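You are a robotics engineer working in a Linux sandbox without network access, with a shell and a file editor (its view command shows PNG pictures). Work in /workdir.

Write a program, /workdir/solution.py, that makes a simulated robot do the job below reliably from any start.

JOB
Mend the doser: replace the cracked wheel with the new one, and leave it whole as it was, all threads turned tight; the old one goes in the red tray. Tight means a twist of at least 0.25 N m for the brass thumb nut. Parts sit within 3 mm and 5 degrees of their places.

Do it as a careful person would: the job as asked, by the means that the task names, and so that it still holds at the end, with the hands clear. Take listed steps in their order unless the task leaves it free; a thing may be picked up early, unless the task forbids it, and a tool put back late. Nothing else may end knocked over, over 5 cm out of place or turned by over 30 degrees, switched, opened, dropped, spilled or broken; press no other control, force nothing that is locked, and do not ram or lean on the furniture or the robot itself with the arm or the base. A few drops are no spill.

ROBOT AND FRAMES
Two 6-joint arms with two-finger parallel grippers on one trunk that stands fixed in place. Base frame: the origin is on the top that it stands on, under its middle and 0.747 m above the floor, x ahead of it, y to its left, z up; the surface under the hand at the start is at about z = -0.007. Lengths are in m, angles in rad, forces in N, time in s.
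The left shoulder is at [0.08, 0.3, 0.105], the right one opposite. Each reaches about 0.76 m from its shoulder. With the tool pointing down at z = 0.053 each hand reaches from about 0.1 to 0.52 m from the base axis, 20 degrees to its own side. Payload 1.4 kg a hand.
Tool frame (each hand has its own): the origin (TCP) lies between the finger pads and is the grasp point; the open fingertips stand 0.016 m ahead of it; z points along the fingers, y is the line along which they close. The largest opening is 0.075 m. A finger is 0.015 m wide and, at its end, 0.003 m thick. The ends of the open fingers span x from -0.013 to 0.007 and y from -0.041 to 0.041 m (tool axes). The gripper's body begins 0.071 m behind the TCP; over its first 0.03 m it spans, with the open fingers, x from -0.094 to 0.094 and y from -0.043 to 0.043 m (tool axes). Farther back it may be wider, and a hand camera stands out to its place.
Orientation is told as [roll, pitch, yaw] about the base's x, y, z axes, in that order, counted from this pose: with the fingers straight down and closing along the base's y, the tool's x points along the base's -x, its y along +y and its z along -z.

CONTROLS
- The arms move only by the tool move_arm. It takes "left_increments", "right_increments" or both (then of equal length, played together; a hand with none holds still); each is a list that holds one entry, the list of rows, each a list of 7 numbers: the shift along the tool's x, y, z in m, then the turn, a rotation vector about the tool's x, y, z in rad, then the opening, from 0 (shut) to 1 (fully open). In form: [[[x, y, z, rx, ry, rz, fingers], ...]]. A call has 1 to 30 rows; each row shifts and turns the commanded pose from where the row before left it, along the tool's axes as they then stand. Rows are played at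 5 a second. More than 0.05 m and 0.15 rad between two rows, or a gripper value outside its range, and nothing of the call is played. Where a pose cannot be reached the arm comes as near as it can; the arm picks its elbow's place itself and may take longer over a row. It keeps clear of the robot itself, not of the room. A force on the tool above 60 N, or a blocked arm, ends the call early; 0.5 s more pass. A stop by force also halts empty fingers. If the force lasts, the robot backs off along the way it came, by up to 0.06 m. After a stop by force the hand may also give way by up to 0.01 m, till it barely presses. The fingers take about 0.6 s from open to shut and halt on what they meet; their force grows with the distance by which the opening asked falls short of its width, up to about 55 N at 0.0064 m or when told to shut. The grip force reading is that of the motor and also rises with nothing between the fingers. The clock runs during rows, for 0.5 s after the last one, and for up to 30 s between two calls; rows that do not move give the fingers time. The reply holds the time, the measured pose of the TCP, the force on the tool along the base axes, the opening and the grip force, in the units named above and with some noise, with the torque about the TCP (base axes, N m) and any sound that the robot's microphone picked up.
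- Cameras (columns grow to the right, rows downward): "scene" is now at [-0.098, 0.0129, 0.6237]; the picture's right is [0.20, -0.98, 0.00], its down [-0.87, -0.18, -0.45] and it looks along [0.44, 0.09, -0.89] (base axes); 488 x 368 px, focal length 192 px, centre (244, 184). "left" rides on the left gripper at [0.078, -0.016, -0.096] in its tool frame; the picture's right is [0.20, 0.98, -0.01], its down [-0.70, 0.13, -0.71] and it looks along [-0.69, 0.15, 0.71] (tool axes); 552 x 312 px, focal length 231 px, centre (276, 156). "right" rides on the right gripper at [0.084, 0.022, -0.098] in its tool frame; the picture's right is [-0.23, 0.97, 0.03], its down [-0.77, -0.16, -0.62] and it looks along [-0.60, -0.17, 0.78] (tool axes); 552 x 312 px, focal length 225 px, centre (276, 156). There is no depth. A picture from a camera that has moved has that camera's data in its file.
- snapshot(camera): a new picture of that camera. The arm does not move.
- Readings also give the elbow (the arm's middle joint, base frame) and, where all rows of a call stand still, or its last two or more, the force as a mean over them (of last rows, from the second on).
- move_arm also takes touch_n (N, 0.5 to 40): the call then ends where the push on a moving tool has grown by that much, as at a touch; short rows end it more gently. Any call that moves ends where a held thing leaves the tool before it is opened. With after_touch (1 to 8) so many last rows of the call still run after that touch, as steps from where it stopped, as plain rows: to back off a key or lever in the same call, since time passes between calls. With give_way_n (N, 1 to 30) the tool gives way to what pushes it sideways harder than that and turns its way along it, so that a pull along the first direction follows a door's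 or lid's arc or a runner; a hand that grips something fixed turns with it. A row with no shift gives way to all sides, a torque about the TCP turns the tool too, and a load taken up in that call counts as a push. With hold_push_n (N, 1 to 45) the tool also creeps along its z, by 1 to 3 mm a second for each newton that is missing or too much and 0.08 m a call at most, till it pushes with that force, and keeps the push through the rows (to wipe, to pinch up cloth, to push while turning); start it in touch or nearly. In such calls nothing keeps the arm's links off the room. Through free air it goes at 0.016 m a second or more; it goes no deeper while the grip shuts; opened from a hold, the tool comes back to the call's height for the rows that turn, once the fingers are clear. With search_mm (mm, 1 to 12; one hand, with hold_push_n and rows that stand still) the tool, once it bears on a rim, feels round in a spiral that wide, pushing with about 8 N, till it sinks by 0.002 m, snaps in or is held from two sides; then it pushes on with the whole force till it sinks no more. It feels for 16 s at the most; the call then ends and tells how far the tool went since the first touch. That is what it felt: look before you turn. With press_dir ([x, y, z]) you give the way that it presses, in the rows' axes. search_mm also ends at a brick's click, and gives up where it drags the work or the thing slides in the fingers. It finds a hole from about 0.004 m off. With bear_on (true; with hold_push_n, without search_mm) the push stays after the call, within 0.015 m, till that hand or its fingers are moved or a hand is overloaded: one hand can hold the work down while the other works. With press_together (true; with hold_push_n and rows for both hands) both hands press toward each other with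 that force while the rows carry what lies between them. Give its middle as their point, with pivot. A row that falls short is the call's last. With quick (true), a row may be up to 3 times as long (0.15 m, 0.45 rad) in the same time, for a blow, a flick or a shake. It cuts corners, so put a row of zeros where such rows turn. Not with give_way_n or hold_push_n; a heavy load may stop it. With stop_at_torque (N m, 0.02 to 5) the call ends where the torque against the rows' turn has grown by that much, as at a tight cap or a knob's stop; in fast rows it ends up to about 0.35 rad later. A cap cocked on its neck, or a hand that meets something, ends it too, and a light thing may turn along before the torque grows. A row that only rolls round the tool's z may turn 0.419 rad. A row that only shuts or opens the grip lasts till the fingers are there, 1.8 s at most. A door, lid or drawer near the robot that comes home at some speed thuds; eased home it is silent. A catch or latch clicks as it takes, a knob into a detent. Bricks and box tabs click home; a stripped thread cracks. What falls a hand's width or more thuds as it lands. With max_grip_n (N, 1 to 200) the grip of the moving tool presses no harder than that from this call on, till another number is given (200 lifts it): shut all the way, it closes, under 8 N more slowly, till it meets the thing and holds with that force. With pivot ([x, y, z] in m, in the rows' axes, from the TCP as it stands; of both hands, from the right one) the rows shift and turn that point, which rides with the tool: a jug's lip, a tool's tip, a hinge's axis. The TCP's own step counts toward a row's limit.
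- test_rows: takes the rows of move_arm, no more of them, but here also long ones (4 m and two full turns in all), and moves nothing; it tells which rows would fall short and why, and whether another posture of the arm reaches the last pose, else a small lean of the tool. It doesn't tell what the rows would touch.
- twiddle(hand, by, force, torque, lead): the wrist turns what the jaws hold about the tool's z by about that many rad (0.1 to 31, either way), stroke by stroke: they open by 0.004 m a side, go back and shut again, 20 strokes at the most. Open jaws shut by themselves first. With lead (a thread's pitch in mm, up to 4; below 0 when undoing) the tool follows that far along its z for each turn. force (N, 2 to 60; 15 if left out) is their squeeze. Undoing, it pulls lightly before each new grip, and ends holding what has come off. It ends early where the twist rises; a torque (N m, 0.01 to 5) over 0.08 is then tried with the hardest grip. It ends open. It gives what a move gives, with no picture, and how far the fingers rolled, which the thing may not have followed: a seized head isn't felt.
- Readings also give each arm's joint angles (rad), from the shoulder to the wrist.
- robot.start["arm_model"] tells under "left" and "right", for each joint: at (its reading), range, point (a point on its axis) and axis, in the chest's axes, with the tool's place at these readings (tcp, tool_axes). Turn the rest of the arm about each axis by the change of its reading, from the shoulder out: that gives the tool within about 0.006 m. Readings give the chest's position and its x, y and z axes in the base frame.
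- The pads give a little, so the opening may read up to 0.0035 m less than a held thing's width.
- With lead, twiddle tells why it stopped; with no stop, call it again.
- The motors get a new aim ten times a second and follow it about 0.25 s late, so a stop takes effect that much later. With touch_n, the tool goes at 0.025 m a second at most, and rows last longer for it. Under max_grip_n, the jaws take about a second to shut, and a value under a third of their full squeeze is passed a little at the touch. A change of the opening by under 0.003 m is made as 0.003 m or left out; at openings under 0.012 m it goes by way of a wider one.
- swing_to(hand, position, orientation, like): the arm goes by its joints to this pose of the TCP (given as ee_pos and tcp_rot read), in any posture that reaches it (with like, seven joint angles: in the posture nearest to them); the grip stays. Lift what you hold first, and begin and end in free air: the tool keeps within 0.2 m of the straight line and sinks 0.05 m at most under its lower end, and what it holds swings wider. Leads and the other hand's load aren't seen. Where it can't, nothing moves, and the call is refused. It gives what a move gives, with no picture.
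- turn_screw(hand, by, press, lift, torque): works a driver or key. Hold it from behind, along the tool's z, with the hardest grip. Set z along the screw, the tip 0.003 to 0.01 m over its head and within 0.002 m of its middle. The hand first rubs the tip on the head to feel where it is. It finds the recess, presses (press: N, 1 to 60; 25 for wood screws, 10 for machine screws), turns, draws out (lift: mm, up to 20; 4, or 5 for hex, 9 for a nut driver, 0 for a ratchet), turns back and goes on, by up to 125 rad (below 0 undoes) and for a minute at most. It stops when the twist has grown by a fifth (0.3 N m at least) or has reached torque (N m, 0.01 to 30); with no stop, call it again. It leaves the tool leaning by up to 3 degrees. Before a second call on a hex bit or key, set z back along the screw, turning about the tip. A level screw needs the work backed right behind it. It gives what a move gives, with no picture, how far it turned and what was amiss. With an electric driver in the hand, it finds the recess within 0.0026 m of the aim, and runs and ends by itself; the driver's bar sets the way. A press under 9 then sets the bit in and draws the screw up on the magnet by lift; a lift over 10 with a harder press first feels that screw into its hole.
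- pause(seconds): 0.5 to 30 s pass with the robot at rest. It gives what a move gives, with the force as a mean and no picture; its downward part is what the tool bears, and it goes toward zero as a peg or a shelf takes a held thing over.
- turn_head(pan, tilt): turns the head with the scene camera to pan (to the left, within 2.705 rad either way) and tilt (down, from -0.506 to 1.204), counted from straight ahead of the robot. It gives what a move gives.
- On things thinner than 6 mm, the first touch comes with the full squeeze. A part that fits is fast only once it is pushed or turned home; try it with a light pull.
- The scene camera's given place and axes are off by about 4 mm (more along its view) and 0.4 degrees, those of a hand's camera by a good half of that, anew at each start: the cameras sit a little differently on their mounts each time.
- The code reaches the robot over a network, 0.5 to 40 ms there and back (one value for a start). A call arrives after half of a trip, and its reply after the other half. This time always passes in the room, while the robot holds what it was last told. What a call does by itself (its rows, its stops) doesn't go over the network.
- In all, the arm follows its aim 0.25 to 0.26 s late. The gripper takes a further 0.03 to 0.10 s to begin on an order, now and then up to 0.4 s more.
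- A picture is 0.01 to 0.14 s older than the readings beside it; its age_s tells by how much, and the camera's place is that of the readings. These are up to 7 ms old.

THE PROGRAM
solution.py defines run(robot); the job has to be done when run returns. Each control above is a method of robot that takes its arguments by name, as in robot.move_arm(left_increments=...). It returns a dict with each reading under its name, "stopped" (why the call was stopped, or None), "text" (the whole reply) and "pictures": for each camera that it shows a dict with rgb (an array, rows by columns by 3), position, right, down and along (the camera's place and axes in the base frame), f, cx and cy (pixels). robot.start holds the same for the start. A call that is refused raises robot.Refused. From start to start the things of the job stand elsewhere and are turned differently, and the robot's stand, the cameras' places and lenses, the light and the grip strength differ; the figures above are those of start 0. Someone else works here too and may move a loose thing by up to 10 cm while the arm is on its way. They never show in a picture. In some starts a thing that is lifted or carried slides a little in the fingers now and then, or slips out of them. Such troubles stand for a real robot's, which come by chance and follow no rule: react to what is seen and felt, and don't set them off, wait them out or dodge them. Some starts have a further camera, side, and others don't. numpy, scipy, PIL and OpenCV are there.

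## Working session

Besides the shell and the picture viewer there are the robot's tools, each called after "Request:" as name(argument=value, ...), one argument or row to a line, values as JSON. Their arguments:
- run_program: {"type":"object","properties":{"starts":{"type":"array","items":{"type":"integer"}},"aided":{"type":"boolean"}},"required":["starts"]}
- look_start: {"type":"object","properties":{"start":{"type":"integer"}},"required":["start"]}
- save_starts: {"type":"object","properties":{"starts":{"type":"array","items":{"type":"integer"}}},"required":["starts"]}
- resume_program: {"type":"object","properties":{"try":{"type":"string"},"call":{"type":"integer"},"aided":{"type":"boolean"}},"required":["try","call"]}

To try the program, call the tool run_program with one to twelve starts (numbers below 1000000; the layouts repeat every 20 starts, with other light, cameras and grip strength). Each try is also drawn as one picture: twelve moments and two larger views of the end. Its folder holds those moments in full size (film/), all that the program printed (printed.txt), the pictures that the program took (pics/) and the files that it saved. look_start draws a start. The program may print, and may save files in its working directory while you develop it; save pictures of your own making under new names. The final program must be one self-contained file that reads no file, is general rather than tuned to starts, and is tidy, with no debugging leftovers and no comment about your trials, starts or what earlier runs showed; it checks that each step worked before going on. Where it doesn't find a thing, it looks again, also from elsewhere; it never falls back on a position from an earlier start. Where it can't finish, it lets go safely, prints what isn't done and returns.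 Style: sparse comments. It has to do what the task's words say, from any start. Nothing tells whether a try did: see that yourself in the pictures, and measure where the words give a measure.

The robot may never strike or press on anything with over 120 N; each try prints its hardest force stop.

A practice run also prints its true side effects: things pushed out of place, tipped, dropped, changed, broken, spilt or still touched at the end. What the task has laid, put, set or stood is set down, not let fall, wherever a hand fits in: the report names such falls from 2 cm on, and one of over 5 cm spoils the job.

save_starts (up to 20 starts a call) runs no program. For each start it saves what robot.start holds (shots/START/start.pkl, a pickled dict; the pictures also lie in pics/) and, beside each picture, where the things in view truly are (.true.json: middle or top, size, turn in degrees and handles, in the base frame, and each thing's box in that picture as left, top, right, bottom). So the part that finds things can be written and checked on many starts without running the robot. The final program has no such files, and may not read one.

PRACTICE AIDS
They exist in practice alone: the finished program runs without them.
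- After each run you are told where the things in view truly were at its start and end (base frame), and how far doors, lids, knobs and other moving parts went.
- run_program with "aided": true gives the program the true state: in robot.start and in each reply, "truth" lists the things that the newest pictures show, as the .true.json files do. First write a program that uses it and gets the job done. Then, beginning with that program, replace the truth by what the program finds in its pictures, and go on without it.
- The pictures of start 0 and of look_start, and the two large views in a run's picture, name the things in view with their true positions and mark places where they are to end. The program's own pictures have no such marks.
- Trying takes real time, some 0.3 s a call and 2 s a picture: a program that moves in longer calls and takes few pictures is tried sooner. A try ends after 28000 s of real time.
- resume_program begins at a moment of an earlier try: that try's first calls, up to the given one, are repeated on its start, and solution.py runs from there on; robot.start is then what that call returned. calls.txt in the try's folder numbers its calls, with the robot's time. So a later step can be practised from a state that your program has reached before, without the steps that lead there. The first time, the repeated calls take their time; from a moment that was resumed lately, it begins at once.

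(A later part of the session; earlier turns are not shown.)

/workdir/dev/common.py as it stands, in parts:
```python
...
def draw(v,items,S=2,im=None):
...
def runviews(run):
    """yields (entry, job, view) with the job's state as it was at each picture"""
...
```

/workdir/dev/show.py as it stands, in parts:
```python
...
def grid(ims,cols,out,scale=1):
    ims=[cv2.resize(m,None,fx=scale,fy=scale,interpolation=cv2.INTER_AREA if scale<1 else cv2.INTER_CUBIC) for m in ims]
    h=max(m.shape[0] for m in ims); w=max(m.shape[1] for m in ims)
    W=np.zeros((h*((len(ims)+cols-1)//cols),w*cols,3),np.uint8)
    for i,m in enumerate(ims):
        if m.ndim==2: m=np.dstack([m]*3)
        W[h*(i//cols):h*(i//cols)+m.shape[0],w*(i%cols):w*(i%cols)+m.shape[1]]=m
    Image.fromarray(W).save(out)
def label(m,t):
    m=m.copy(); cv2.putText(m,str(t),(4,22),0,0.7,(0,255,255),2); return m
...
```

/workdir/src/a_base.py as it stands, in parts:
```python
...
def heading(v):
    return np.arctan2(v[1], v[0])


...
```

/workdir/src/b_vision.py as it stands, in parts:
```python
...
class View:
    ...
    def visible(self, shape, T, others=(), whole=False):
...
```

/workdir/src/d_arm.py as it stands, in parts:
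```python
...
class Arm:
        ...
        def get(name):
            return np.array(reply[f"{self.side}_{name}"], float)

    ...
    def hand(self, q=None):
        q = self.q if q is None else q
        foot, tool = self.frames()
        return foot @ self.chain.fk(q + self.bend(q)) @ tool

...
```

```bash
cd /workdir; cat src/f_plan.py; sed -n 1,260p src/g_job.py
```

```text
# ---------------------------------------------------------------- planning

ROOMY = 15 * MM


def turned(T, period):
    """T and the poses that do as well for a thing that repeats every period."""
    return [T @ pose(turn=UP * yaw) for yaw in np.arange(0, 2 * np.pi - 0.01, period or np.pi / 9)]


class Planner:
    """Chooses how one arm holds one part, and where it lays it aside."""

    def __init__(self, scene, arm, part):
        self.scene, self.arm, self.part = scene, arm, part
        self.opening = part.width * scene.unit + 12 * MM
        self.body, self.clearance = arm.body(self.opening), scene.obstacles(arm, part)
        self.view, self.doser = arm.preview(part.width * scene.unit), scene.assembly(part) * scene.unit

    def cost(self, T, grip):
        """How awkward it is to bring the part straight down to T, or up from it."""
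        arm, hand, seated = self.arm, T @ grip, T[2, 3] > self.scene.table + 0.03
        lift = self.part.depth * self.scene.unit + 6 * MM if seated else 35 * MM
        low = arm.joints(hand)
        high = None if low is None else arm.joints(raised(hand, lift), low)
        if high is None:
            return np.inf
        points = apply(hand, self.body)
        points[:, 2] = np.maximum(points[:, 2], hand[2, 3] - 4 * MM)
        room, room_above = self.clearance(points), self.clearance(points[self.body[:, 2] < -0.06])
        if room < 2 * MM or room_above < ROOMY + 3 * MM:
            return np.inf
        margin = min(arm.chain.margin(low), arm.chain.margin(high))
        cost = 0.15 * abs(low[5]) + np.clip([2 - room / 0.005, 1 - room_above / 0.04, 1 - margin / 0.15], 0, 2).sum()
        if seated:
            self.view.T = raised(hand, lift) @ arm.mount
            held = [(self.part.shape * self.scene.unit, raised(T, lift))]
            cost += 150 / (len(self.view.visible(self.doser, self.scene.doser, held)[0]) + 1)
        return cost

    def best_of(self, goals, grip):
        costs = [self.cost(T, grip) for T in goals]
        return min(costs), goals[int(np.argmin(costs))]

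    def grip(self, T, goals=()):
        """The hand's pose on the part at T from where it can be brought to one of the goals, or None."""
        best = np.inf, None
        for pitch in (0, 0.15, -0.15, 0.3, -0.3, 0.45, 0.6, 0.75):
            leaning = abs(pitch) * (20 if self.part in self.scene.nuts else 2)
            if leaning > best[0]:
                break
            grips = [tool_pose(self.part.handle * self.scene.unit, yaw, pitch) for yaw in np.arange(24) * np.pi / 12]
            costs = [leaning + self.cost(T, grip) for grip in grips]
            for k in np.argsort(costs):
                if costs[k] < best[0]:
                    cost = costs[k] + (self.best_of(goals, grips[k])[0] if goals else 0)
                    best = (cost, grips[k]) if cost < best[0] else best
        return best[1]

    def spare_places(self, grip):
        """Poses on bare table, well apart from other things, the best first."""
        scene, room = self.scene, self.scene.room
        for thing in [*scene.parts, scene.tray]:
            if thing is not self.part and thing.T is not None:
                room = np.minimum(room, scene.distances(thing.T[:3, 3]) - thing.radius * scene.size(thing))
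        out, room = scene.distances(self.arm.chain.base), room - self.part.radius * scene.unit
        worth = 25 * np.minimum(room, 0.06) - 100 * (out - 0.27) ** 2 - 2 * scene.distances(scene.doser[:3, 3])
        worth -= 8 * apply(inv(scene.doser), scene.ground)[..., 0].clip(0)
        worth[(room < 8 * MM) | (out > 0.55) | (scene.ground[..., 0] < 0.03)] = -np.inf
        found = []
        while worth.max() > -np.inf and len(found) < 6:
            cell = np.unravel_index(worth.argmax(), worth.shape)
            cost, T = self.best_of(turned(pose([*scene.ground[cell][:2], scene.table]), 0), grip)
            if cost < np.inf:
                found.append((cost - worth[cell], T))
            worth[scene.distances(scene.ground[cell]) < 0.03] = -np.inf
        return [T for _, T in sorted(found, key=lambda entry: entry[0])]


def route(arm, goal, body, clearance):
    """Joint angles that lead up, across and down to goal, no higher than the body needs; or None."""
    def room(q):
        return clearance(apply(arm.hand(q), body))

    def column(q):
        T, rungs = arm.hand(q), [q]
        for lift in np.arange(0.012, 0.3 - T[2, 3], 0.012):
            try:
                rungs.append(arm.reach(raised(T, lift), rungs[-1]))
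            except Failed:
                break
        return rungs

    def drawn_in(q, out):
        T = arm.hand(q)
        spoke = (T[:3, 3] - arm.chain.base) * [1, 1, 0]
        return arm.joints(nudged(T, spoke * min(out / norm(spoke) - 1, 0)), q)

    def crossings(a, b):
        yield [a, b]
        for out in (0.28, 0.22, 0.17):
            knots = [drawn_in(a + share * (b - a), out) for share in (0.2, 0.8)]
            if all(q is not None for q in knots):
                yield [a, *knots, b]

    def is_clear(a, b):
        count = int(np.abs(a - b) @ [0.5, 0.3, 0.3, 0.2, 0.2, 0.15] / 0.012) + 2
        return all(room(q) >= need for q in np.linspace(a, b, count))

    up, down = column(arm.q), column(goal)
    need = min(ROOMY, max(map(room, up)), max(map(room, down)))
    i, j = [next(k for k, q in enumerate(side) if room(q) >= need) for side in (up, down)]
    while True:
        for knots in crossings(up[i], down[j]):
            if all(map(is_clear, knots, knots[1:])):
                return up[1:i] + knots + down[:j][::-1]
        if i + 1 < len(up) and (j + 1 == len(down) or arm.hand(up[i])[2, 3] < arm.hand(down[j])[2, 3]):
            i += 1
        elif j + 1 < len(down):
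            j += 1
        else:
            return None


# ---------------------------------------------------------------- the job

class Job:
    """While a part is held, grip is the hand's pose in the part's frame, and grasp what it was at first."""
    ROLL, LEAD = 1.8, 1.0 / (2 * np.pi)

    def __init__(self, robot):
        self.arms = [Arm(robot, side) for side in ("left", "right")]
        self.scene, self.arm, self.troubles = Scene(self.arms), None, (Failed, robot.Refused)
        self.held = self.grasp = self.grip = None

    # looking

    def lookout(self, bearing, out, height, roll):
        place = self.arm.chain.base * [1, 1, 0] + out * direction(bearing) + UP * (self.scene.table + height)
        return self.arm.reach(tool_pose(place, bearing - roll * np.sign(self.arm.chain.base[1])))

    def look_down(self, point, roll):
        out = np.clip(norm((point - self.arm.chain.base)[:2]), 0.19, 0.42)
        self.travel(self.lookout(self.arm.bearing(point), out, 0.165, roll), 50 * MM)
        return self.arm.look()

    def perch(self, arm, bearing, roll=0.0, pitch=0.3):
        bearing, roll = np.sign(arm.chain.base[1]) * np.array([bearing, roll])
        place = arm.chain.base * [1, 1, 0] + 0.2 * direction(bearing) + 0.2 * UP
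        return arm.reach(tool_pose(place, bearing, pitch) @ pose(turn=UP * roll))

    def resting(self, arm):
        """Joint angles off to the arm's own side, unless that is toward the wall behind the doser."""
        return min((self.perch(arm, bearing) for bearing in (0, 0.6)),
                   key=lambda q: apply(inv(self.scene.doser), arm.hand(q)[:3, 3])[0])

    def find_doser(self):
        scene, views = self.scene, []
        doser = Thing("doser", scene.assembly(), "orange", (HOPPER_X, 117.6, 19), 2 * np.pi)
        for arm in self.arms:
            arm.swing(arm.reach(raised(arm.hand(), 0.19 - arm.hand()[2, 3])))
        for bearing, pitch in ((0, 0.3), (-0.6, 0.6), (0, 0.7), (-0.3, 0)):
            fresh = [] if views else [arm.first_view for arm in self.arms]
            for arm in self.arms:
                for roll in (1.6, 0.55, -0.55, -1.6):
                    arm.swing(self.perch(arm, bearing, roll, pitch), opening=15 * MM)
                    fresh.append(arm.look())
                if not views:
                    arm.find_mount([view for view in fresh if view.arm is arm])
            views += fresh
            found = [fit for view in fresh for fit in scene.search(view, doser, (0.3, 0), 0.6)
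                     if fit.support > 0.52 and fit.score > 120]
            note("found", *found)
            if found:
                best = max(found, key=lambda fit: fit.score)
                scene.learn(best)
                for view in views:
                    if view is not best.view:
                        self.see_doser(view.place())
                return views
        raise Failed("the doser is not in sight")

    def see_doser(self, view, without=None):
        others = [(self.held.shape * self.scene.unit, view.hand @ inv(self.grip))] if self.held else []
        seen = self.scene.sight_doser(view, others, without)
        note("doser", seen, self.scene.doser)
        if seen and not self.held:
            in_camera = inv(view.T) @ seen.T
            self.scene.learn(seen)
            seen.T = view.place().T @ in_camera
        return seen

    def nearest_first(self):
        return sorted(self.arms, key=lambda arm: norm(arm.chain.base - self.scene.doser[:3, 3]))

    def use(self, arm):
        """Changes over to this arm, which first takes its bearings on the doser."""
        if arm is self.arm:
            return []
        if self.arm:
            self.travel(self.resting(self.arm))
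        self.arm, views, sightings = arm, [], 0
        for y, roll in ((0, -1.6), (0.06, -0.8), (-0.06, -0.3), (-0.06, 0.8), (0.06, 1.2), (0, 1.6)):
            views.append(self.look_down(apply(self.scene.doser, (0, y, 0)), roll))
            sightings += self.see_doser(views[-1]) is not None
        if sightings < 2:
            raise Failed("the doser is not where it seemed to be")
        return views

    def survey(self):
        scene, views = self.scene, self.find_doser()
        near, far = self.nearest_first()
        far.swing(self.resting(far))
        views = [view.place() for view in views + self.use(near)]
        missing = [thing for thing in (scene.tray, scene.new) if not self.spot(thing, views)]
        scene.map_table(views)
        for thing in missing:
            self.hunt(thing)
        # The cover needs the most room, so its place is kept free.
        places = Planner(scene, near, scene.cover).spare_places(tool_pose(scene.cover.handle * scene.unit, 0))
        scene.cover.T = places[0] if places else None

    def spot(self, thing, views, reach=0.6):
        """Looks for a thing on the table in these pictures."""
        scene, shape = self.scene, thing.shape * self.scene.size(thing)
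        middle = (scene.doser if thing.T is None else thing.T)[:3, 3]
        twins = [other.T for other in scene.lying(thing) if other.shape is thing.shape]

        def is_credible(fit):
            place = apply(inv(scene.doser), fit.T[:3, 3])
            return (fit.support > thing.proof and fit.count > len(fit.view.visible(shape, fit.T, whole=True)[0]) / 2
                    and place[0] < 0.3 and norm(place) < 0.6 and all(norm(gap(fit.T, T)[:2]) > 0.015 for T in twins))

        found = [fit for view in views for fit in scene.search(view, thing, middle, reach, 3, scene.standing(thing))]
        note("spot " + thing.name, *found)
        found = list(filter(is_credible, found))
        if found:
            thing.T = self.on_table(max(found, key=lambda fit: fit.score + 20 * (fit.view.arm is self.arm)).T)
        return bool(found)

    def on_table(self, T):
        return pose([*T[:2, 3], self.scene.table], UP * heading(T[:3, 0]))

    def hunt(self, thing):
        """Looks for a thing from one lookout after another, each time where it is likeliest to show."""
        scene, arm, load = self.scene, self.arm, self.load()
        middle = (scene.doser if thing.T is None else thing.T)[:3, 3]
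        cells = level_grid(middle, 0.5, 0.025, scene.table).reshape(-1, 3)
        odds = (np.linalg.norm(cells - middle, axis=1) + (1 if thing.T is None else 0.05)) ** -3
        rim = circle(0, 0, 0, thing.radius * scene.size(thing), 6)[:, None, :3]
        width = arm.width if load else 15 * MM
        view, body, clearance, sights = arm.preview(width, load), self.body(), scene.obstacles(arm), []
        for out, bearing, roll in product((0.2, 0.3, 0.4), np.linspace(-1.5, 1.5, 11), (0, 1.5, -1.5)):
            q = self.lookout(bearing, out, 0.15, roll)
            if clearance(apply(arm.hand(q), body)) > ROOMY:
                view.T = arm.hand(q) @ arm.mount
                hidden = scene.assembly().hides(*[apply(inv(scene.doser), p) / scene.unit for p in (cells, view.T[:3, 3])])
                near = np.clip(2 - np.linalg.norm(cells - view.T[:3, 3], axis=1) / 0.3, 0, 1)
                sights.append((q, view.shows(cells + rim).mean(axis=0) ** 3 * near * ~hidden))
        for _ in range(min(12, len(sights))):
            q, shown = sights.pop(int(np.argmax([shown @ odds for _, shown in sights])))
            way = self.way_to(q)
            if way:
                arm.swing(*way, opening=None if load else width)
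                view, odds = arm.look().place(load), odds * (1 - 0.9 * shown)
                if self.spot(thing, [view]):
                    return scene.map_table([view])
        raise Failed(f"the {thing.name} is not in sight")

    def see_held(self, view):
        """Finds how the part sits between the fingers."""
        part, guess, fits = self.held, view.hand @ inv(self.grasp), []
        axes = np.kron(np.eye(2), view.hand[:3, :3])
        for slack in (1, 4):
            spread = axes @ np.diag([1.5 * MM * slack, 0.3 * MM, 0.7 * MM * slack, 0.008, 0.02 * slack, 0.001])
            spread = joined(shifted(spread, view.hand[:3, 3], guess[:3, 3]), self.spin(part, guess, 0.02 * slack))
            fits.append(locate(view, part.shape * self.scene.unit, guess, spread))
        seen = fits[1] if fits[1].support > fits[0].support + 0.05 else fits[0]
        note("held", *fits, seen, guess)
        if seen.support < 0.3 or not self.has(part):
            raise Failed(f"the {part.name} is not to be seen in the hand")
        self.grip = inv(seen.T) @ view.hand
        return seen.T

    def spin(self, part, T, angle):
        return shifted(loose(yaw=angle * (part.period > 0)), apply(T, part.handle * self.scene.unit), T[:3, 3])

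    def is_seated(self, part, slack=2.5 * MM):
        """Looks, also from elsewhere, whether a part sits in its place."""
        scene, (x, z, radius) = self.scene, part.patch * self.scene.unit
        for roll in (None, -1, 1):
            view = self.look_down(scene.seat(part)[:3, 3], roll) if roll else self.arm.look()
            doser = scene.sight_doser(view)
            seat, spread = scene.seat(part, doser and doser.T), loose(0.4 * MM, slack, 0.02, 0.05 * bool(part.period))
            seen = locate(view, part.shape * scene.unit, seat, spread, scene.standing(part))
            tint = tinted(view, part.tint, apply(seen.T, circle(x, 0, z, 0.45 * radius, 12)[:, :3])).mean()
            miss = gap(seat, seen.T)
            note("off seat", doser, seen, seat, tint / 1000)
            if seen.support > 0.45 and tint > 0.3 and norm(miss[:3]) < slack and norm(miss[3:]) < 0.07:
                return True
        return False

    # moving

    def load(self):
        return [apply(inv(self.grip), self.held.shape.marks[:, :3] * self.scene.unit)] if self.held else []

    def body(self, opening=0.0):
        points = self.arm.body(max(self.arm.width, opening))
        if self.held:
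            underside = self.held.shape.marks[:, :3] * [1, 1, 0] * self.scene.unit
            points = np.vstack([points, apply(inv(self.grip), underside)])
        return points

    def way_to(self, goal, opening=None):
        return route(self.arm, goal, self.body(opening or 0), self.scene.obstacles(self.arm, floor=25 * MM))

    def travel(self, goal, opening=None):
        way = self.way_to(goal, opening)
        if not way:
            raise Failed("there is no clear way for the hand")
        self.arm.swing(*way, opening=opening)

    def settle(self, T, tolerance=0.7 * MM):
        for attempt in range(4):
            self.arm.line(T)
            miss = gap(self.arm.hand(), T)
            note("settle", miss)
            if norm(miss[:2]) < tolerance and abs(miss[2]) < 1.2 * MM:
                return
            if norm(miss[:3]) > (5 if attempt else 10) * MM:
                raise Failed("something is in the hand's way")

    def choose_grip(self, part, goals):
        for arm in self.nearest_first():
            self.use(arm)
            T = self.scene.seat(part) if part.seated else part.T
            grip = Planner(self.scene, arm, part).grip(T, goals)
            if grip is not None:
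                return grip
        raise Failed(f"the {part.name} cannot be reached")

    def opening(self, part):
        return part.width * self.scene.unit + 12 * MM

    def overlap(self, part):
        """How far the fingertips reach below the top of a part that they hold."""
        return (part.height - part.handle[2]) * self.scene.unit + TIP

    def has(self, part):
        return abs(self.arm.width + MM - part.width * self.scene.unit) < 3 * MM

    def close_on(self, part, T):
        self.arm.grip(0.0)
        note("closed", self.arm.width, gap(T @ self.grip, self.arm.hand()))
        if not self.has(part):
            self.arm.grip(self.opening(part))
            raise Failed(f"the fingers missed the {part.name}")
        grasp = inv(T) @ self.arm.hand()
        grasp[:3, 3] -= grasp[:3, 1] * (grasp[:3, 1] @ (grasp[:3, 3] - part.handle * self.scene.unit))
        self.held, self.grasp, self.grip, part.T = part, grasp, grasp, None

    def take_at_seat(self, part, grip):
        """Shuts the fingers on a part on the doser; gives the part's pose."""
        scene, arm = self.scene, self.arm
        self.travel(arm.reach(raised(scene.seat(part) @ grip, self.overlap(part) + 10 * MM)), self.opening(part))
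        seen = self.see_doser(arm.look())
        T, self.grip = scene.seat(part, seen and seen.T), grip
        self.settle(T @ grip)
        self.close_on(part, T)
        return T

    def bear(self, T, rise, push):
        """Moves the hand along the upright through T while it pushes down with this force."""
        self.arm.line(raised(T, self.arm.hand()[2, 3] - T[2, 3] + rise), 4 * MM, free=False, push=push)

    def lift_off(self, part, T):
        arm, start, pull = self.arm, self.arm.hand(), 0
        clear = (T @ self.grip)[2, 3] + part.depth * self.scene.unit + 4 * MM
        while arm.hand()[2, 3] < clear:
            before = arm.hand()[2, 3]
            self.bear(start, np.clip(clear - before + 3 * MM, 6 * MM, 12 * MM), -pull)
```

```bash
cd /workdir; sed -n 260,560p src/g_job.py; cat dev/ed.py dev/lg.sh dev/tr.sh
```

```text
            self.bear(start, np.clip(clear - before + 3 * MM, 6 * MM, 12 * MM), -pull)
            note("lift", pull, gap(start, arm.hand()), arm)
            pull += 5 * (arm.hand()[2, 3] < before + 3 * MM)
            if pull > 40:
                raise Failed(f"the {part.name} does not come off")
        part.seated = False
        self.see_held(arm.look())

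    def pick_up(self, part, goals):
        scene = self.scene
        for _ in range(5):
            grip, arm = self.choose_grip(part, goals), self.arm
            self.travel(arm.reach(raised(part.T @ grip, self.overlap(part) + 20 * MM)), self.opening(part) + 8 * MM)
            view = arm.look()
            spread = joined(scene.spread(view, part.T[:3, 3]), loose(2 * MM), self.spin(part, part.T, 0.03))
            seen = locate(view, part.shape * scene.unit, part.T, spread, scene.standing(part))
            note("lying", seen, part.T)
            if seen.support > 0.9 * part.proof:
                break
            if not self.spot(part, [view], 0.15):
                self.hunt(part)
        else:
            raise Failed(f"the {part.name} is not where it seemed to be")
        part.T, self.grip = self.on_table(seen.T), grip
        self.settle(seen.T @ grip)
        self.close_on(part, seen.T)
        arm.line(raised(arm.hand(), 15 * MM), 5 * MM)
        self.see_held(arm.look())

    def fetch(self, part, goals=()):
        """Takes the part from where it is, in a grip that suits one of the goals."""
        if part.seated and part in self.scene.nuts:
            self.unscrew(part)
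        elif part.seated:
            self.lift_off(part, self.take_at_seat(part, self.choose_grip(part, goals)))
        elif part is not self.held:
            self.pick_up(part, goals)

    def lower(self, goal):
        """Lets the hand down to goal in short pushes; gives how far above it the hand stays."""
        arm = self.arm
        while True:
            left = arm.hand()[2, 3] - goal[2, 3]
            arm.line(raised(goal, max(left - 9 * MM, -4 * MM)), 2 * MM, free=False)
            note("lower", gap(goal, arm.hand()), arm)
            now = arm.hand()[2, 3] - goal[2, 3]
            if now < 0.5 * MM or now > left - 1.5 * MM:
                return now

    def set_down(self, places):
        arm, part = self.arm, self.held
        for T in places:
            way = self.way_to(arm.reach(raised(T @ self.grip, 30 * MM)))
            if way:
                break
        else:
            raise Failed(f"there is no room to set the {part.name} down")
        arm.swing(*way)
        self.see_held(arm.look())
        if self.lower(raised(T @ self.grip, -6 * MM)) > 12 * MM:
            raise Failed(f"something lies under the {part.name}")
        note("down", gap(T @ self.grip, arm.hand()))
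        part.T = self.on_table(arm.hand() @ inv(self.grip))
        self.release()

    def release(self):
        part, self.held = self.held, None
        self.arm.grip(self.opening(part))
        self.arm.line(raised(self.arm.hand(), self.overlap(part) + 12 * MM))

    def hold_over_seat(self, part, goal, height):
        """Brings the held part to this height over its seat by sight; gives the seat as seen."""
        for tolerance in np.linspace(0.7, 1.6, 10) * MM:
            view = self.arm.look()
            T = self.see_held(view)
            seen = self.see_doser(view)
            seat = (seen.T if seen else self.scene.doser) @ goal
            miss = gap(T, raised(seat, height))
            note("over", miss)
            if norm(miss[:2]) < tolerance and abs(miss[2]) < 2.5 * MM and norm(miss[3:]) < 25 * tolerance:
                return seat
            self.settle(raised(seat, height) @ self.grip, 0.6 * MM)
        raise Failed(f"the {part.name} does not line up with its seat")

    def slide_on(self, part, goals, entry, rest):
        """Lets the held part down its pins from entry to rest (mm over its seat); gives the seat as seen."""
        scene, arm = self.scene, self.arm
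        T = Planner(scene, arm, part).best_of(goals, self.grip)[1]
        self.travel(arm.reach(raised(T @ self.grip, part.depth * scene.unit + 8 * MM)))
        for aside in np.array([(0, 0, 0), (0, 0, 0), (1, 0, 0), (-1, 0, 0), (0, 1, 0), (0, -1, 0)]) * MM:
            seat = self.hold_over_seat(part, inv(scene.doser) @ T @ pose(aside), entry * scene.unit + 3.5 * MM)
            if self.lower(seat @ self.grip) < rest * scene.unit:
                part.seated = True
                return seat
            arm.line(raised(seat @ self.grip, entry * scene.unit + 6 * MM), 4 * MM)
        raise Failed(f"the {part.name} does not go on")

    def press_home(self, knob, seat):
        """Presses on the knob with the shut fingertips until it snaps in."""
        arm, hand = self.arm, seat @ self.grip
        hand = nudged(hand, apply(seat, UP * knob.height * self.scene.unit) - apply(hand, (5.5 * MM, 0, TIP)))
        arm.grip(0.0)
        self.settle(raised(hand, 4 * MM))
        self.lower(raised(hand, -2 * MM))
        for push in range(14, 57, 7):
            self.bear(hand, 0, push)
            note("pushed", push, gap(hand, arm.hand()), arm)
            if "snap" in arm.heard or arm.stopped:
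                break
        self.bear(hand, 0, push / 2)
        arm.line(raised(hand, 15 * MM), 4 * MM)
        arm.grip(self.opening(knob))

    # threads

    def roll(self, hand):
        """How far the hand is turned clockwise from looking straight away from its arm's foot."""
        return wrap(self.arm.bearing(hand[:3, 3]) - heading(-hand[:3, 0]))

    def rolled(self, T, roll):
        """The hand's pose at this roll, with the nut that it grips at T."""
        return T @ pose(turn=UP * (self.roll(T @ self.grip) - roll)) @ self.grip

    def turn(self, T, roll, lead=0.0, **options):
        """Rolls the hand about the nut at T, following a thread's lead; gives the nut's new place."""
        start, T = self.roll(self.arm.hand()), pose(T[:3, 3])
        angles = np.linspace(0, roll - start, int(abs(roll - start) / 0.38) + 2)[1:]
        places = [raised(T, -angle * lead * self.scene.unit) for angle in angles]
        self.arm.follow([self.rolled(place, start + angle) for place, angle in zip(places, angles)], **options)
        return raised(T, (start - self.roll(self.arm.hand())) * lead * self.scene.unit)

    def take_nut(self, nut, roll):
        self.use(self.nearest_first()[0])
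        seat = self.scene.seat(nut)
        yaw = self.arm.bearing(seat[:3, 3]) - roll - heading(seat[:3, 0])
        return self.take_at_seat(nut, tool_pose(nut.handle * self.scene.unit, yaw))

    def regrip(self, nut, T, roll):
        self.held, self.grip = None, tool_pose(nut.handle * self.scene.unit, 0)
        self.arm.grip(self.opening(nut))
        T = self.turn(T, roll)
        self.settle(self.rolled(T, roll), 1.0 * MM)
        self.close_on(nut, T)

    def on_thread(self):
        """Tries the held nut with a light pull."""
        before = self.arm.hand()
        self.arm.line(raised(before, 10 * MM), 4 * MM, free=False)
        note("pulled", gap(before, self.arm.hand())[:3], self.arm)
        return self.arm.hand()[2, 3] < before[2, 3] + 5 * MM

    def unscrew(self, nut):
        seat = T = self.take_nut(nut, self.ROLL)
        for _ in range(30):
            T = raised(self.turn(raised(T, MM), -self.ROLL, self.LEAD, free=False), -MM)
            if not self.on_thread():
                return self.lift_off(nut, seat)
            T[2, 3] = min(T[2, 3], seat[2, 3] + 8 * MM)
            self.regrip(nut, T, self.ROLL)
        raise Failed(f"the {nut.name} does not come off")

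    def tighten(self, nut, T):
        """Turns on in small steps; tells whether the nut has borne well over the twist asked for."""
        self.regrip(nut, T, -self.ROLL)
        last, twists = 0.0, []
        for angle in np.arange(0.08, 1.25, 0.08):
            self.turn(T, angle - self.ROLL, free=False)
            twist = self.arm.twist()
            last, twists = twist, np.r_[twists, (last + twist) / 2]
            note("twist", twist, gap(T @ self.grip, self.arm.hand())[:3], self.arm)
            if twists[-1] > 0.46:
                break
        return twists.max() > 0.34

    # steps

    def take_off(self, part):
        if part.seated or part is self.held:
            self.fetch(part)
            self.set_down(Planner(self.scene, self.arm, part).spare_places(self.grip))

    def discard(self, part):
        scene, tray = self.scene, self.scene.tray
        if not self.is_in_tray(part):
            self.fetch(part, turned(raised(tray.T, 3 * MM), 0))
            self.hunt(tray)
            self.set_down([Planner(scene, self.arm, part).best_of(turned(raised(tray.T, 3 * MM), 0), self.grip)[1]])
            self.hunt(tray)
            self.hunt(part)
        note("in tray", gap(tray.T, part.T))
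        if not self.is_in_tray(part):
            raise Failed(f"the {part.name} is not in the tray")

    def is_in_tray(self, part):
        return part.T is not None and np.abs(apply(inv(self.scene.tray.T), part.T[:3, 3])).max() < 0.04

    def put_on(self, part):
        scene = self.scene
        goals = turned(scene.seat(part), part.period or 2 * np.pi)
        self.fetch(part, goals)
        self.arm.heard = ""
        entry = STUD_TOP - part.seat[2] if part is scene.cover else part.depth
        seat = self.slide_on(part, goals, entry, 7 if part is scene.knob else 2)
        self.release()
        if part is scene.knob and "snap" not in self.arm.heard:
            self.press_home(part, seat)
        if not self.is_seated(part):
            raise Failed(f"the {part.name} does not sit in its place")

    def screw_on(self, nut):
        if nut.seated:
            seat = self.take_nut(nut, -self.ROLL)
        else:
            self.fetch(nut)
            goal = self.rolled(self.scene.seat(nut), -self.ROLL) @ inv(self.grip)
            seat = self.slide_on(nut, [goal], nut.depth, nut.depth - 6)
        T = raised(seat, gap(seat @ self.grip, self.arm.hand())[2])
        for _ in range(30):
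            T = raised(self.turn(raised(T, -2 * MM), self.ROLL, self.LEAD, free=False, stop_at_torque=0.2), 2 * MM)
            T[2, 3] = max(T[2, 3], seat[2, 3])
            note("turned", gap(T @ self.grip, self.arm.hand())[:3], T[2, 3] - seat[2, 3], self.arm)
            if self.arm.stopped and T[2, 3] < seat[2, 3] + 3 * MM and self.tighten(nut, T):
                self.release()
                if self.is_seated(nut):
                    return
                break
            self.regrip(nut, T, -self.ROLL)
        raise Failed(f"the {nut.name} does not get tight in its place")

    def steps(self):
        scene = self.scene
        return [*[("take off", self.take_off, part) for part in (scene.knob, *scene.nuts, scene.cover)],
                ("discard", self.discard, scene.old),
                *[("put on", self.put_on, part) for part in (scene.new, scene.cover)],
                *[("screw tight", self.screw_on, nut) for nut in scene.nuts],
                ("put on", self.put_on, scene.knob)]

    # mishaps

    def attempt(self, step, part):
        for tries in range(5):
            try:
                if tries:
                    self.recover()
                return step(part)
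            except self.troubles as trouble:
                note("TROUBLE", traceback.format_exc())
                print(f"Trouble: {trouble}.")
        raise Failed(f"five tries with the {part.name} came to nothing")

    def recover(self):
        """Gets the hand free and looks where things now are."""
        arm, part = self.arm, self.held
        if part and part.seated:
            self.release()
        arm.line(raised(arm.hand(), 30 * MM), 5 * MM, free=False)
        if self.held and not self.has(part):
            self.held, T = None, self.on_table(arm.hand() @ inv(self.grip))
            part.seated = norm(gap(T, self.scene.seat(part))[:2]) < 0.05 and self.is_seated(part, 10 * MM)
            part.T = None if part.seated else T
        for thing in self.scene.lying():
            self.hunt(thing)

    def withdraw(self):
        """Sets down what is still held and takes the hand away from the work."""
        if self.held and not self.held.seated:
            try:
                self.set_down(Planner(self.scene, self.arm, self.held).spare_places(self.grip))
            except self.troubles:
                self.lower(raised(self.arm.hand(), self.scene.table - self.arm.hand()[2, 3]))
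        if self.held:
            self.release()
        if self.arm:
            self.travel(self.resting(self.arm))


def run(robot):
    job = Job(robot)
    steps = job.steps()
    try:
        job.survey()
        while steps:
            job.attempt(*steps[0][1:])
            steps.pop(0)
    except job.troubles as trouble:
        print(f"Stopped: {trouble}.")
    try:
        job.withdraw()
    except job.troubles as trouble:
        print(f"The hand is not clear: {trouble}.")
    left = "; ".join(f"{words} the {part.name}" for words, _, part in steps)
    print(f"Not done: {left}." if steps else "The doser is mended.")
def sub(path, old, new, count=1):
    path=path if path.startswith('/') else '/workdir/src/'+path
    s=open(path).read(); assert old in s, (path, old); open(path,'w').write(s.replace(old,new,count))
def block(path, start, end, new):
    path=path if path.startswith('/') else '/workdir/src/'+path
    s=open(path).read(); a=s.index(start); b=s.index(end,a+1) if end else len(s); open(path,'w').write(s[:a]+new+s[b:])
#!/bin/bash
# lg.sh run from to [pattern-to-drop]
awk -v a=$2 -v b=$3 '/^  \[[0-9]+ /{n=substr($1,2)+0; if(n>=a&&n<=b) print}' /workdir/runs/$1/log.txt | grep -Ev "${4:-settle}" | sed -E 's/Traceback.*(Failed|Refused|Error)/\1/; s/^ +//; s/ [0-9]+s\]/]/' | cut -c1-${W:-150}
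#!/bin/bash
# tr.sh run before after : context of each trouble
grep -vE "${4:-^$}" /workdir/runs/$1/log.txt | grep -B${2:-5} -A${3:-3} TROUBLE | sed -E 's/Traceback.*(Failed|Refused|Error)/\1/; s/^ +//; s/ [0-9]+s\]/]/' | cut -c1-${W:-140}
```

```bash
cd /workdir; cat > final.sh <<'EOF'
#!/bin/bash
cd /workdir; cat src/*.py | grep -vE '^\s*note\(' > solution.py; python -m py_compile solution.py; grep -nE 'note\(|traceback|pickle|open\(' solution.py; wc -l solution.py; python -m pyflakes solution.py 2>/dev/null
EOF
chmod +x final.sh; ./final.sh; cp -r src dev/src_023; W=170 dev/lg.sh 023_start23 295 345 '^$'
```

```text
1573 solution.py
[295] lower [ 0.2 -0.4 1.6 -1.1 11.5 -1.1] F[-0.2 0.1 -0.4] T[-3. 3. 4.] w22.0
[296] lower [-0.2 -0.7 0.7 -1.2 -4.6 1. ] F[3.7 0. 4. ] T[ 2. 30. -9.] w22.0
[299] off seat 0.73/231/0.6 0.84/180/0.5 [-0.1 -0.1 0. 3.8 -6.2 3.3] 0.8
[299] === step 6 put_on cover
[301] lying 0.53/131/1.6 [ 7.4 1.9 0.6 -3.1 -0.2 8.6]
[302] settle [ 10.6 -17. 2.3 -56.7 -40.5 0.4]
[302] TROUBLE Failed: something is in the hand's way
[305] spot red tray 0.70/97/1.7
[307] spot cracked wheel 0.84/167/3.6 0.20/204/2.5 0.14/162/0.9
[309] spot cover 0.60/249/1.4 0.39/35/0.9 0.06/140/0.5
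[311] spot left thumb nut 0.79/64/0.4 0.13/28/0.4 0.10/49/1.2
[313] spot right thumb nut 0.83/63/0.4 0.38/57/0.7 0.39/44/1.1
[315] spot knob 0.81/83/0.8 0.24/66/1.5
[317] lying 0.56/146/1.5 [ 6. -0.1 0.5 -3.2 0.1 11.5]
[318] settle [ 11. -13. 5.4 -48.6 -47.6 -5.2]
[318] TROUBLE Failed: something is in the hand's way
[321] TEXT ['left hand out of reach, approached as far as the arm can: row 12 (row 12: joint 4 at its end (1 is at the shoulder); short by 0.013 m and 0.017 rad)']
[321] TROUBLE Failed: the left arm was stopped: out of reach
[324] spot red tray 0.68/98/1.7
[326] spot cracked wheel 0.85/168/3.5 0.20/204/2.3 0.11/162/1.9
[328] spot cover 0.56/249/1.8 0.93/12/1.8 0.05/137/0.8
[330] spot left thumb nut 0.82/64/0.5 0.14/33/0.7 0.00/24/0.0
[332] spot right thumb nut 0.79/64/0.5 0.50/64/2.2 0.47/57/1.1
[334] spot knob 0.81/83/0.7 0.25/65/1.6
[336] lying 0.52/163/1.9 [ 7.9 0.6 0.9 -4.6 -0.9 13.2]
[337] settle [-0.3 0.4 -4.2 4.7 3.5 0.4]
[338] settle [ 0.4 -0.3 -1.3 -0.2 -1. 0.3]
[339] settle [ 0.5 -0.4 -1. -0.2 -1. -0. ]
[340] closed 38.5 [-0.9 0.7 1.2 1.1 2.8 -0.4]
[342] held 0.64/127/2.2 0.64/128/1.0 0.64/127/2.2 [-2.2 1.1 -0.8 2.8 -0.4 0.4]
[344] held 0.71/127/2.0 0.71/127/0.7 0.71/127/2.0 [-1.7 -2.1 -0.5 0.5 1.6 1.1]
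[344] doser 0.50/144/1.2 [-0.8 -0.9 0.8 -1.7 3.3 0.1]
[344] over [ -0.2 -0.3 -18.7 -3.2 4. -1. ]
[345] settle [-0.8 0.1 -1.1 -1. 6. -1.2]
```

```bash
cd /workdir; ls runs/023_start23 runs/023_start23/film | head -40; sed -n 298,312p runs/023_start23/calls.txt | cut -c1-260
```

```text
runs/023_start23:
calls.txt
film
film.png
log.txt
pics
printed.txt
solution.py
states.pkl
views.pkl

runs/023_start23/film:
00_0s.png
01_45s.png
02_86s.png
03_107s.png
04_152s.png
05_212s.png
06_293s.png
07_409s.png
08_570s.png
09_670s.png
10_783s.png
11_881s.png
298 434.5 s move_arm
299 434.5 s snapshot
300 438.6 s move_arm
301 438.7 s snapshot
302 440.6 s move_arm
303 442.5 s move_arm
304 450.7 s move_arm
305 450.7 s snapshot
306 453.1 s move_arm
307 453.1 s snapshot
308 457.9 s move_arm
309 457.9 s snapshot
310 462.4 s move_arm
311 462.4 s snapshot
312 467.7 s move_arm
```

```bash
cd /workdir; cat dev/common.py dev/show.py dev/x3.py; cat > solution.py <<'EOF'
import numpy as np
def run(robot):
    print(robot.start['text'])
    for c in ('left','scene','right'):
        r=robot.snapshot(camera=c)
    for t in r.get('truth',[]): print(t)
EOF
```

```text
import sys,pickle,time
sys.path.insert(0,'/workdir/dev')
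from show import *
import glob
for f in sorted(glob.glob('/workdir/src/*.py')): exec(compile(open(f).read(),f,'exec'))
np.set_printoptions(precision=2,suppress=True,linewidth=200)
def toolT(r,side): return pose(r[side+'_ee_pos'],Rotation.from_euler('xyz',r[side+'_tcp_rot']).as_rotvec())@np.diag([-1.,1,-1,1])
def camT(p): return pose(p['position'],Rotation.from_matrix(np.array([p['right'],p['down'],p['along']]).T).as_rotvec())
def mkview(pic,tool,mount,w):
    v=View(pic,tool@mount); v.blank_out([apply(tool,h) for h in hand_hulls(w)]); v.tool=tool; return v
def draw(v,items,S=2,im=None):
    if im is None:
        im=cv2.resize(v.rgb,None,fx=S,fy=S,interpolation=cv2.INTER_CUBIC)
        cn=cv2.findContours(cv2.resize(v.free.astype(np.uint8),None,fx=S,fy=S),cv2.RETR_LIST,cv2.CHAIN_APPROX_NONE)[0]; cv2.drawContours(im,cn,-1,(90,90,255),1)
    for P,col in items:
        for u in v.project(P):
            x,y=((u+0.5)*S).round().astype(int)
            if 1<=x<im.shape[1]-1 and 1<=y<im.shape[0]-1: im[y-1:y+1,x-1:x+1]=col
    return im
def about(point,origin,shift,turn):
    B=np.diag([shift]*3+[turn]*3); B[:3,3:]=np.cross(np.eye(3),origin-point).T*turn; return B
def mounts(i,d):
    X=pickle.load(open('/workdir/dev/mount.pkl','rb'))
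    return {s:nudged(inv(toolT(d['start'],s))@camT(d['start']['pictures'][s]),X[2*i+k,:3],X[2*i+k,3:]) for k,s in enumerate(('left','right'))}
def truthdoser(t):
    c=t['doser cover']; s=(c['size'][0]+c['size'][1]+c['size'][2]+t['new wheel']['size'][0]+t['new wheel']['size'][1])/(0.174+0.1176+0.052+0.0987+0.1)
    z=np.mean([t['new wheel']['foot_top_z'][0],t['red tray']['foot_top_z'][0],c['foot_top_z'][0]-0.0657*s,c['foot_top_z'][1]-0.1176*s])
    return pose([*np.mean([t[k]['centre'][:2] for k in('cracked wheel','black doser knob')],0),z],UP*np.radians(c['yaw']+90)),s
def replay(i):
    d=load(i)
    class R: start=d['start']
    arms={s:Arm(R,s) for s in('left','right')}; views=[]
    for s in arms: views.append(HandView(d['start']['pictures'][s],arms[s])); views[-1].tag='start'
    for e in d['log']:
        a=arms[e['side']]; a.read(e['last'],np.sign(e['dq'])); views.append(HandView(e['pic'],a)); views[-1].tag=e['tag']
    return d,arms,views
def cached(i):
    d,arms,views=replay(i); c=pickle.load(open(f'/workdir/data/c{i}.pkl','rb')); sc=Scene(list(arms.values()))
    for k,a in arms.items(): a.mount,a.errors=c['mounts'][k],c['errors'][k]
    sc.doser,sc.unit,sc.doubt=c['doser'],c['unit'],c['doubt']; sc.table=sc.doser[2,3]
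    for v in views: v.place()
    return d,arms,views,sc
def runviews(run):
    """yields (entry, job, view) with the job's state as it was at each picture"""
    import re
    run=glob.glob('/workdir/runs/'+run)[0]; i=int(re.search(r'start(\d+)',run)[1])%20; d=load(i)
    class R: start=d['start']; Refused=Exception
    job=Job(R); src=open('/workdir/dev/tail.py').read(); exec(src[src.index('def restore'):src.index('def run(')],globals())
    for e in pickle.load(open(run+'/views.pkl','rb')):
        restore(job,e['state']); a=job.arms[e['side']=='right']
        yield e,job,HandView(dict(rgb=cv2.imdecode(e['png'],1),f=e['f'],cx=e['c'][0],cy=e['c'][1]),a)
def crop(v,items,at,S=3,w=300,h=260):
    im=draw(v,items,S=S); c=v.project(at)*S
    x,y=int(np.clip(c[0]-w/2,0,im.shape[1]-w)),int(np.clip(c[1]-h/2,0,im.shape[0]-h)); return im[y:y+h,x:x+w]
def note(*a): pass
import pickle,sys,numpy as np,cv2
from PIL import Image
def grid(ims,cols,out,scale=1):
    ims=[cv2.resize(m,None,fx=scale,fy=scale,interpolation=cv2.INTER_AREA if scale<1 else cv2.INTER_CUBIC) for m in ims]
    h=max(m.shape[0] for m in ims); w=max(m.shape[1] for m in ims)
    W=np.zeros((h*((len(ims)+cols-1)//cols),w*cols,3),np.uint8)
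    for i,m in enumerate(ims):
        if m.ndim==2: m=np.dstack([m]*3)
        W[h*(i//cols):h*(i//cols)+m.shape[0],w*(i%cols):w*(i%cols)+m.shape[1]]=m
    Image.fromarray(W).save(out)
def label(m,t):
    m=m.copy(); cv2.putText(m,str(t),(4,22),0,0.7,(0,255,255),2); return m
def load(i): return pickle.load(open(f'/workdir/data/{i}.pkl','rb'))
def experiment(job):
    sc,a,P=job.scene,job.arm,job.scene.knob; goals=[sc.seat(P)]; job.fetch(P,goals); seat=job.slide_on(P,goals,P.depth,4); log=[]; rng=np.random.default_rng(0)
    q0=a.q.copy(); J=a.chain.motion(q0)[1]; kp=np.array([80,80,80,10,10,10.])
    for F in [5,10,10,10,10,10,10,15,20,25,30,35,40,45]:
        w=np.array([0,0,-F,0,0,0.])+(F==10)*rng.normal(size=6)*[5,5,0,.3,.3,0.05]
        cmd=q0+J.T@w/kp; T=a.chain.fk(a.command); rows=[]
        for s in (.33,.66,1):
            D=inv(T)@a.chain.fk(a.command+(cmd-a.command)*s); T=T@D; rows.append([*map(float,D[:3,3]),*map(float,rotvec(D[:3,:3])),0.0])
        r=a.robot.move_arm(**{a.side+'_increments':[rows]}); a.command=cmd; a.twist()
        m=a.chain.ik(a.told,a.q); log.append((cmd,m,a.force,a.torque,J)); note('push',F,gap(seat@job.grip,a.hand()),a)
        if r['stopped']: break
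    pickle.dump(log,open('log.pkl','wb'))
```

Request:
resume_program(
  try="023_start23",
  call=302,
  aided=true,
)

```text
start 23: the program ran to its end; ended at 441 s after 3 calls; force stops 0; side effects: the hand isn't clear of doser cover; picture: runs/024_start23/film.png
truly, at the start (base frame, m): new wheel middle [0.148, 0.011, 0.008], turned 130.0 degrees; doser cover middle [0.199, 0.229, 0.087], turned -97.0 degrees; cracked wheel middle [0.198, 0.229, 0.064], turned -97.0 degrees; red tray top [0.232, 0.502, -0.005], turned -96.0 degrees; leaflet middle [0.481, 0.301, 0.131], turned -111.0 degrees; red tray middle [0.232, 0.502, 0.003], turned -96.0 degrees; sealed noodle cup middle [0.471, -0.622, 0.301], turned -95.0 degrees
truly, at the end (base frame, m): new wheel middle [0.198, 0.228, 0.064], turned -157.0 degrees; doser cover middle [0.324, -0.008, 0.018], turned -171.0 degrees; cracked wheel middle [0.237, 0.506, 0.012], turned -46.0 degrees; red tray top [0.232, 0.502, -0.005], turned -96.0 degrees; sealed noodle cup middle [0.471, -0.622, 0.301], turned -95.0 degrees; leaflet middle [0.481, 0.301, 0.131], turned -111.0 degrees; sealed noodle cup middle [0.451, -0.788, 0.301], turned -95.0 degrees
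clock: 440.6
left_ee_pos: [0.3196, -0.0517, 0.0305]
left_tcp_rot: [-0.024, -0.042, -0.867]
left_force: [-5.0, 4.9, -1.5]
left_wrist_torque: [-0.08, 0.03, 0.01]
left_gripper_width: 0.06
left_grasp_force: 0.1
left_joint angles: [0.922, 0.85, 0.0, 0.988, 1.26, 1.55, 0.054]
left_elbow: [0.192, 0.1261, 0.2789]
right_ee_pos: [0.2254, -0.4153, 0.199]
right_tcp_rot: [-0.018, -0.285, -0.601]
right_force: [-0.1, 1.0, -2.1]
right_wrist_torque: [0.02, -0.02, 0.0]
right_gripper_width: 0.015
right_grasp_force: 0.1
right_joint angles: [-0.593, -0.312, 0.0, 1.777, 1.393, 1.59, 0.007]
right_elbow: [0.0091, -0.2659, 0.3561]
left joints allow a turn about the tool's z of: [2.094, -2.094]
chest position: [0.0, -0.0001, 0.1051]
chest axes: [[1.0, 0.0, 0.0], [0.0, 1.0, 0.0], [0.0, 0.0, 1.0]]
{'name': 'new wheel', 'centre': [0.198, 0.228, 0.064], 'size': [0.104, 0.105, 0.033], 'yaw': -157.0, 'tilt': 0, 'foot_top_z': [0.047, 0.081]}
{'name': 'doser cover', 'centre': [0.324, -0.008, 0.018], 'size': [0.183, 0.124, 0.055], 'yaw': -171.0, 'tilt': 0, 'foot_top_z': [-0.009, 0.046]}
{'name': 'cracked wheel', 'centre': [0.237, 0.506, 0.012], 'size': [0.104, 0.105, 0.033], 'yaw': -46.0, 'tilt': 0, 'foot_top_z': [-0.005, 0.028]}
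{'name': 'red tray', 'top': [0.232, 0.502, -0.005], 'size': [0.152, 0.142], 'yaw': -96.0}
{'name': 'sealed noodle cup', 'centre': [0.471, -0.622, 0.301], 'size': [0.09, 0.09, 0.099], 'yaw': -95.0, 'tilt': 0, 'foot_top_z': [0.251, 0.35]}
{'name': 'leaflet', 'centre': [0.481, 0.301, 0.131], 'size': [0.442, 0.203, 0.279], 'yaw': -111.0, 'tilt': 0, 'foot_top_z': [-0.009, 0.27]}
{'name': 'sealed noodle cup', 'centre': [0.451, -0.788, 0.301], 'size': [0.09, 0.09, 0.099], 'yaw': -95.0, 'tilt': 0, 'foot_top_z': [0.251, 0.35]}
```

```bash
cd /workdir/dev; ls ../runs/024_start23/pics ../runs/024_start23/film; cat > /tmp/a.py <<'EOF'
from common import *
ims=[]
for e,job,v in runviews('023_start23'):
    if e['call'] in (301,317,336):
        P=job.scene.cover; ims.append(label(draw(v,[(v.visible(P.shape*job.scene.unit,P.T)[0],(255,0,0))],S=1),e['call']))
        print(e['call'],P.T[:3,3],heading(P.T[:3,0]),v.hand[:3,3],heading(-v.hand[:3,0]),v.q)
for f in sorted(glob.glob('../runs/024_start23/pics/*.png'))[-3:]: print(f); ims.append(np.array(Image.open(f).convert('RGB')))
grid(ims,3,'/tmp/o.png')
EOF
cp /tmp/a.py a_.py; python a_.py
```

```text
../runs/024_start23/film:
00_0s.png
01_33s.png
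02_61s.png
03_86s.png
04_107s.png
05_136s.png
06_160s.png
07_200s.png
08_250s.png
09_310s.png
10_388s.png
11_441s.png

../runs/024_start23/pics:
345_left.json
345_left.png
346_scene.json
346_scene.png
347_right.json
347_right.png
301 [ 0.33 -0.01 -0.01] -1.3972405193047561 [ 0.34 -0.07  0.08] -0.8814612056167573 [0.94 0.91 0.63 1.41 1.54 0.06]
317 [ 0.33 -0.01 -0.01] -1.3808055535434458 [ 0.35 -0.06  0.08] -0.8567669333121185 [0.92 0.89 0.68 1.41 1.54 0.06]
336 [ 0.34 -0.01 -0.01] -1.402905853685175 [ 0.35 -0.06  0.08] -0.36151490253220103 [0.88 0.88 0.72 1.39 1.55 0.52]
../runs/024_start23/pics/345_left.png
../runs/024_start23/pics/346_scene.png
../runs/024_start23/pics/347_right.png
```

View /tmp/o.png

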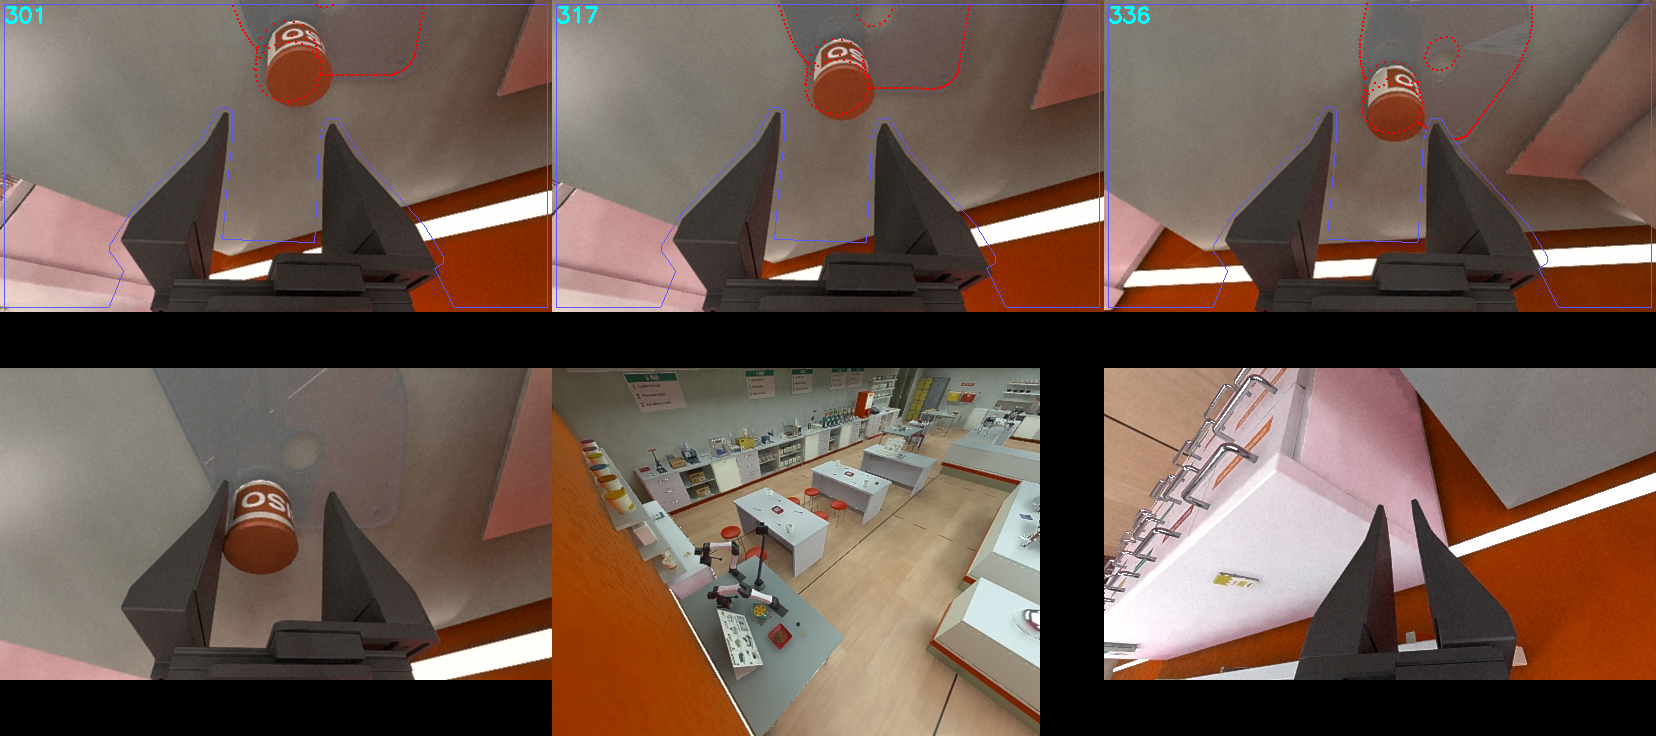

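Request:
save_starts(
  starts=[23],
)

```text
shots/23: start.pkl, pics/000_scene.true.json, pics/000_right.true.json, pics/000_left.true.json, pics/000_side.true.json
```

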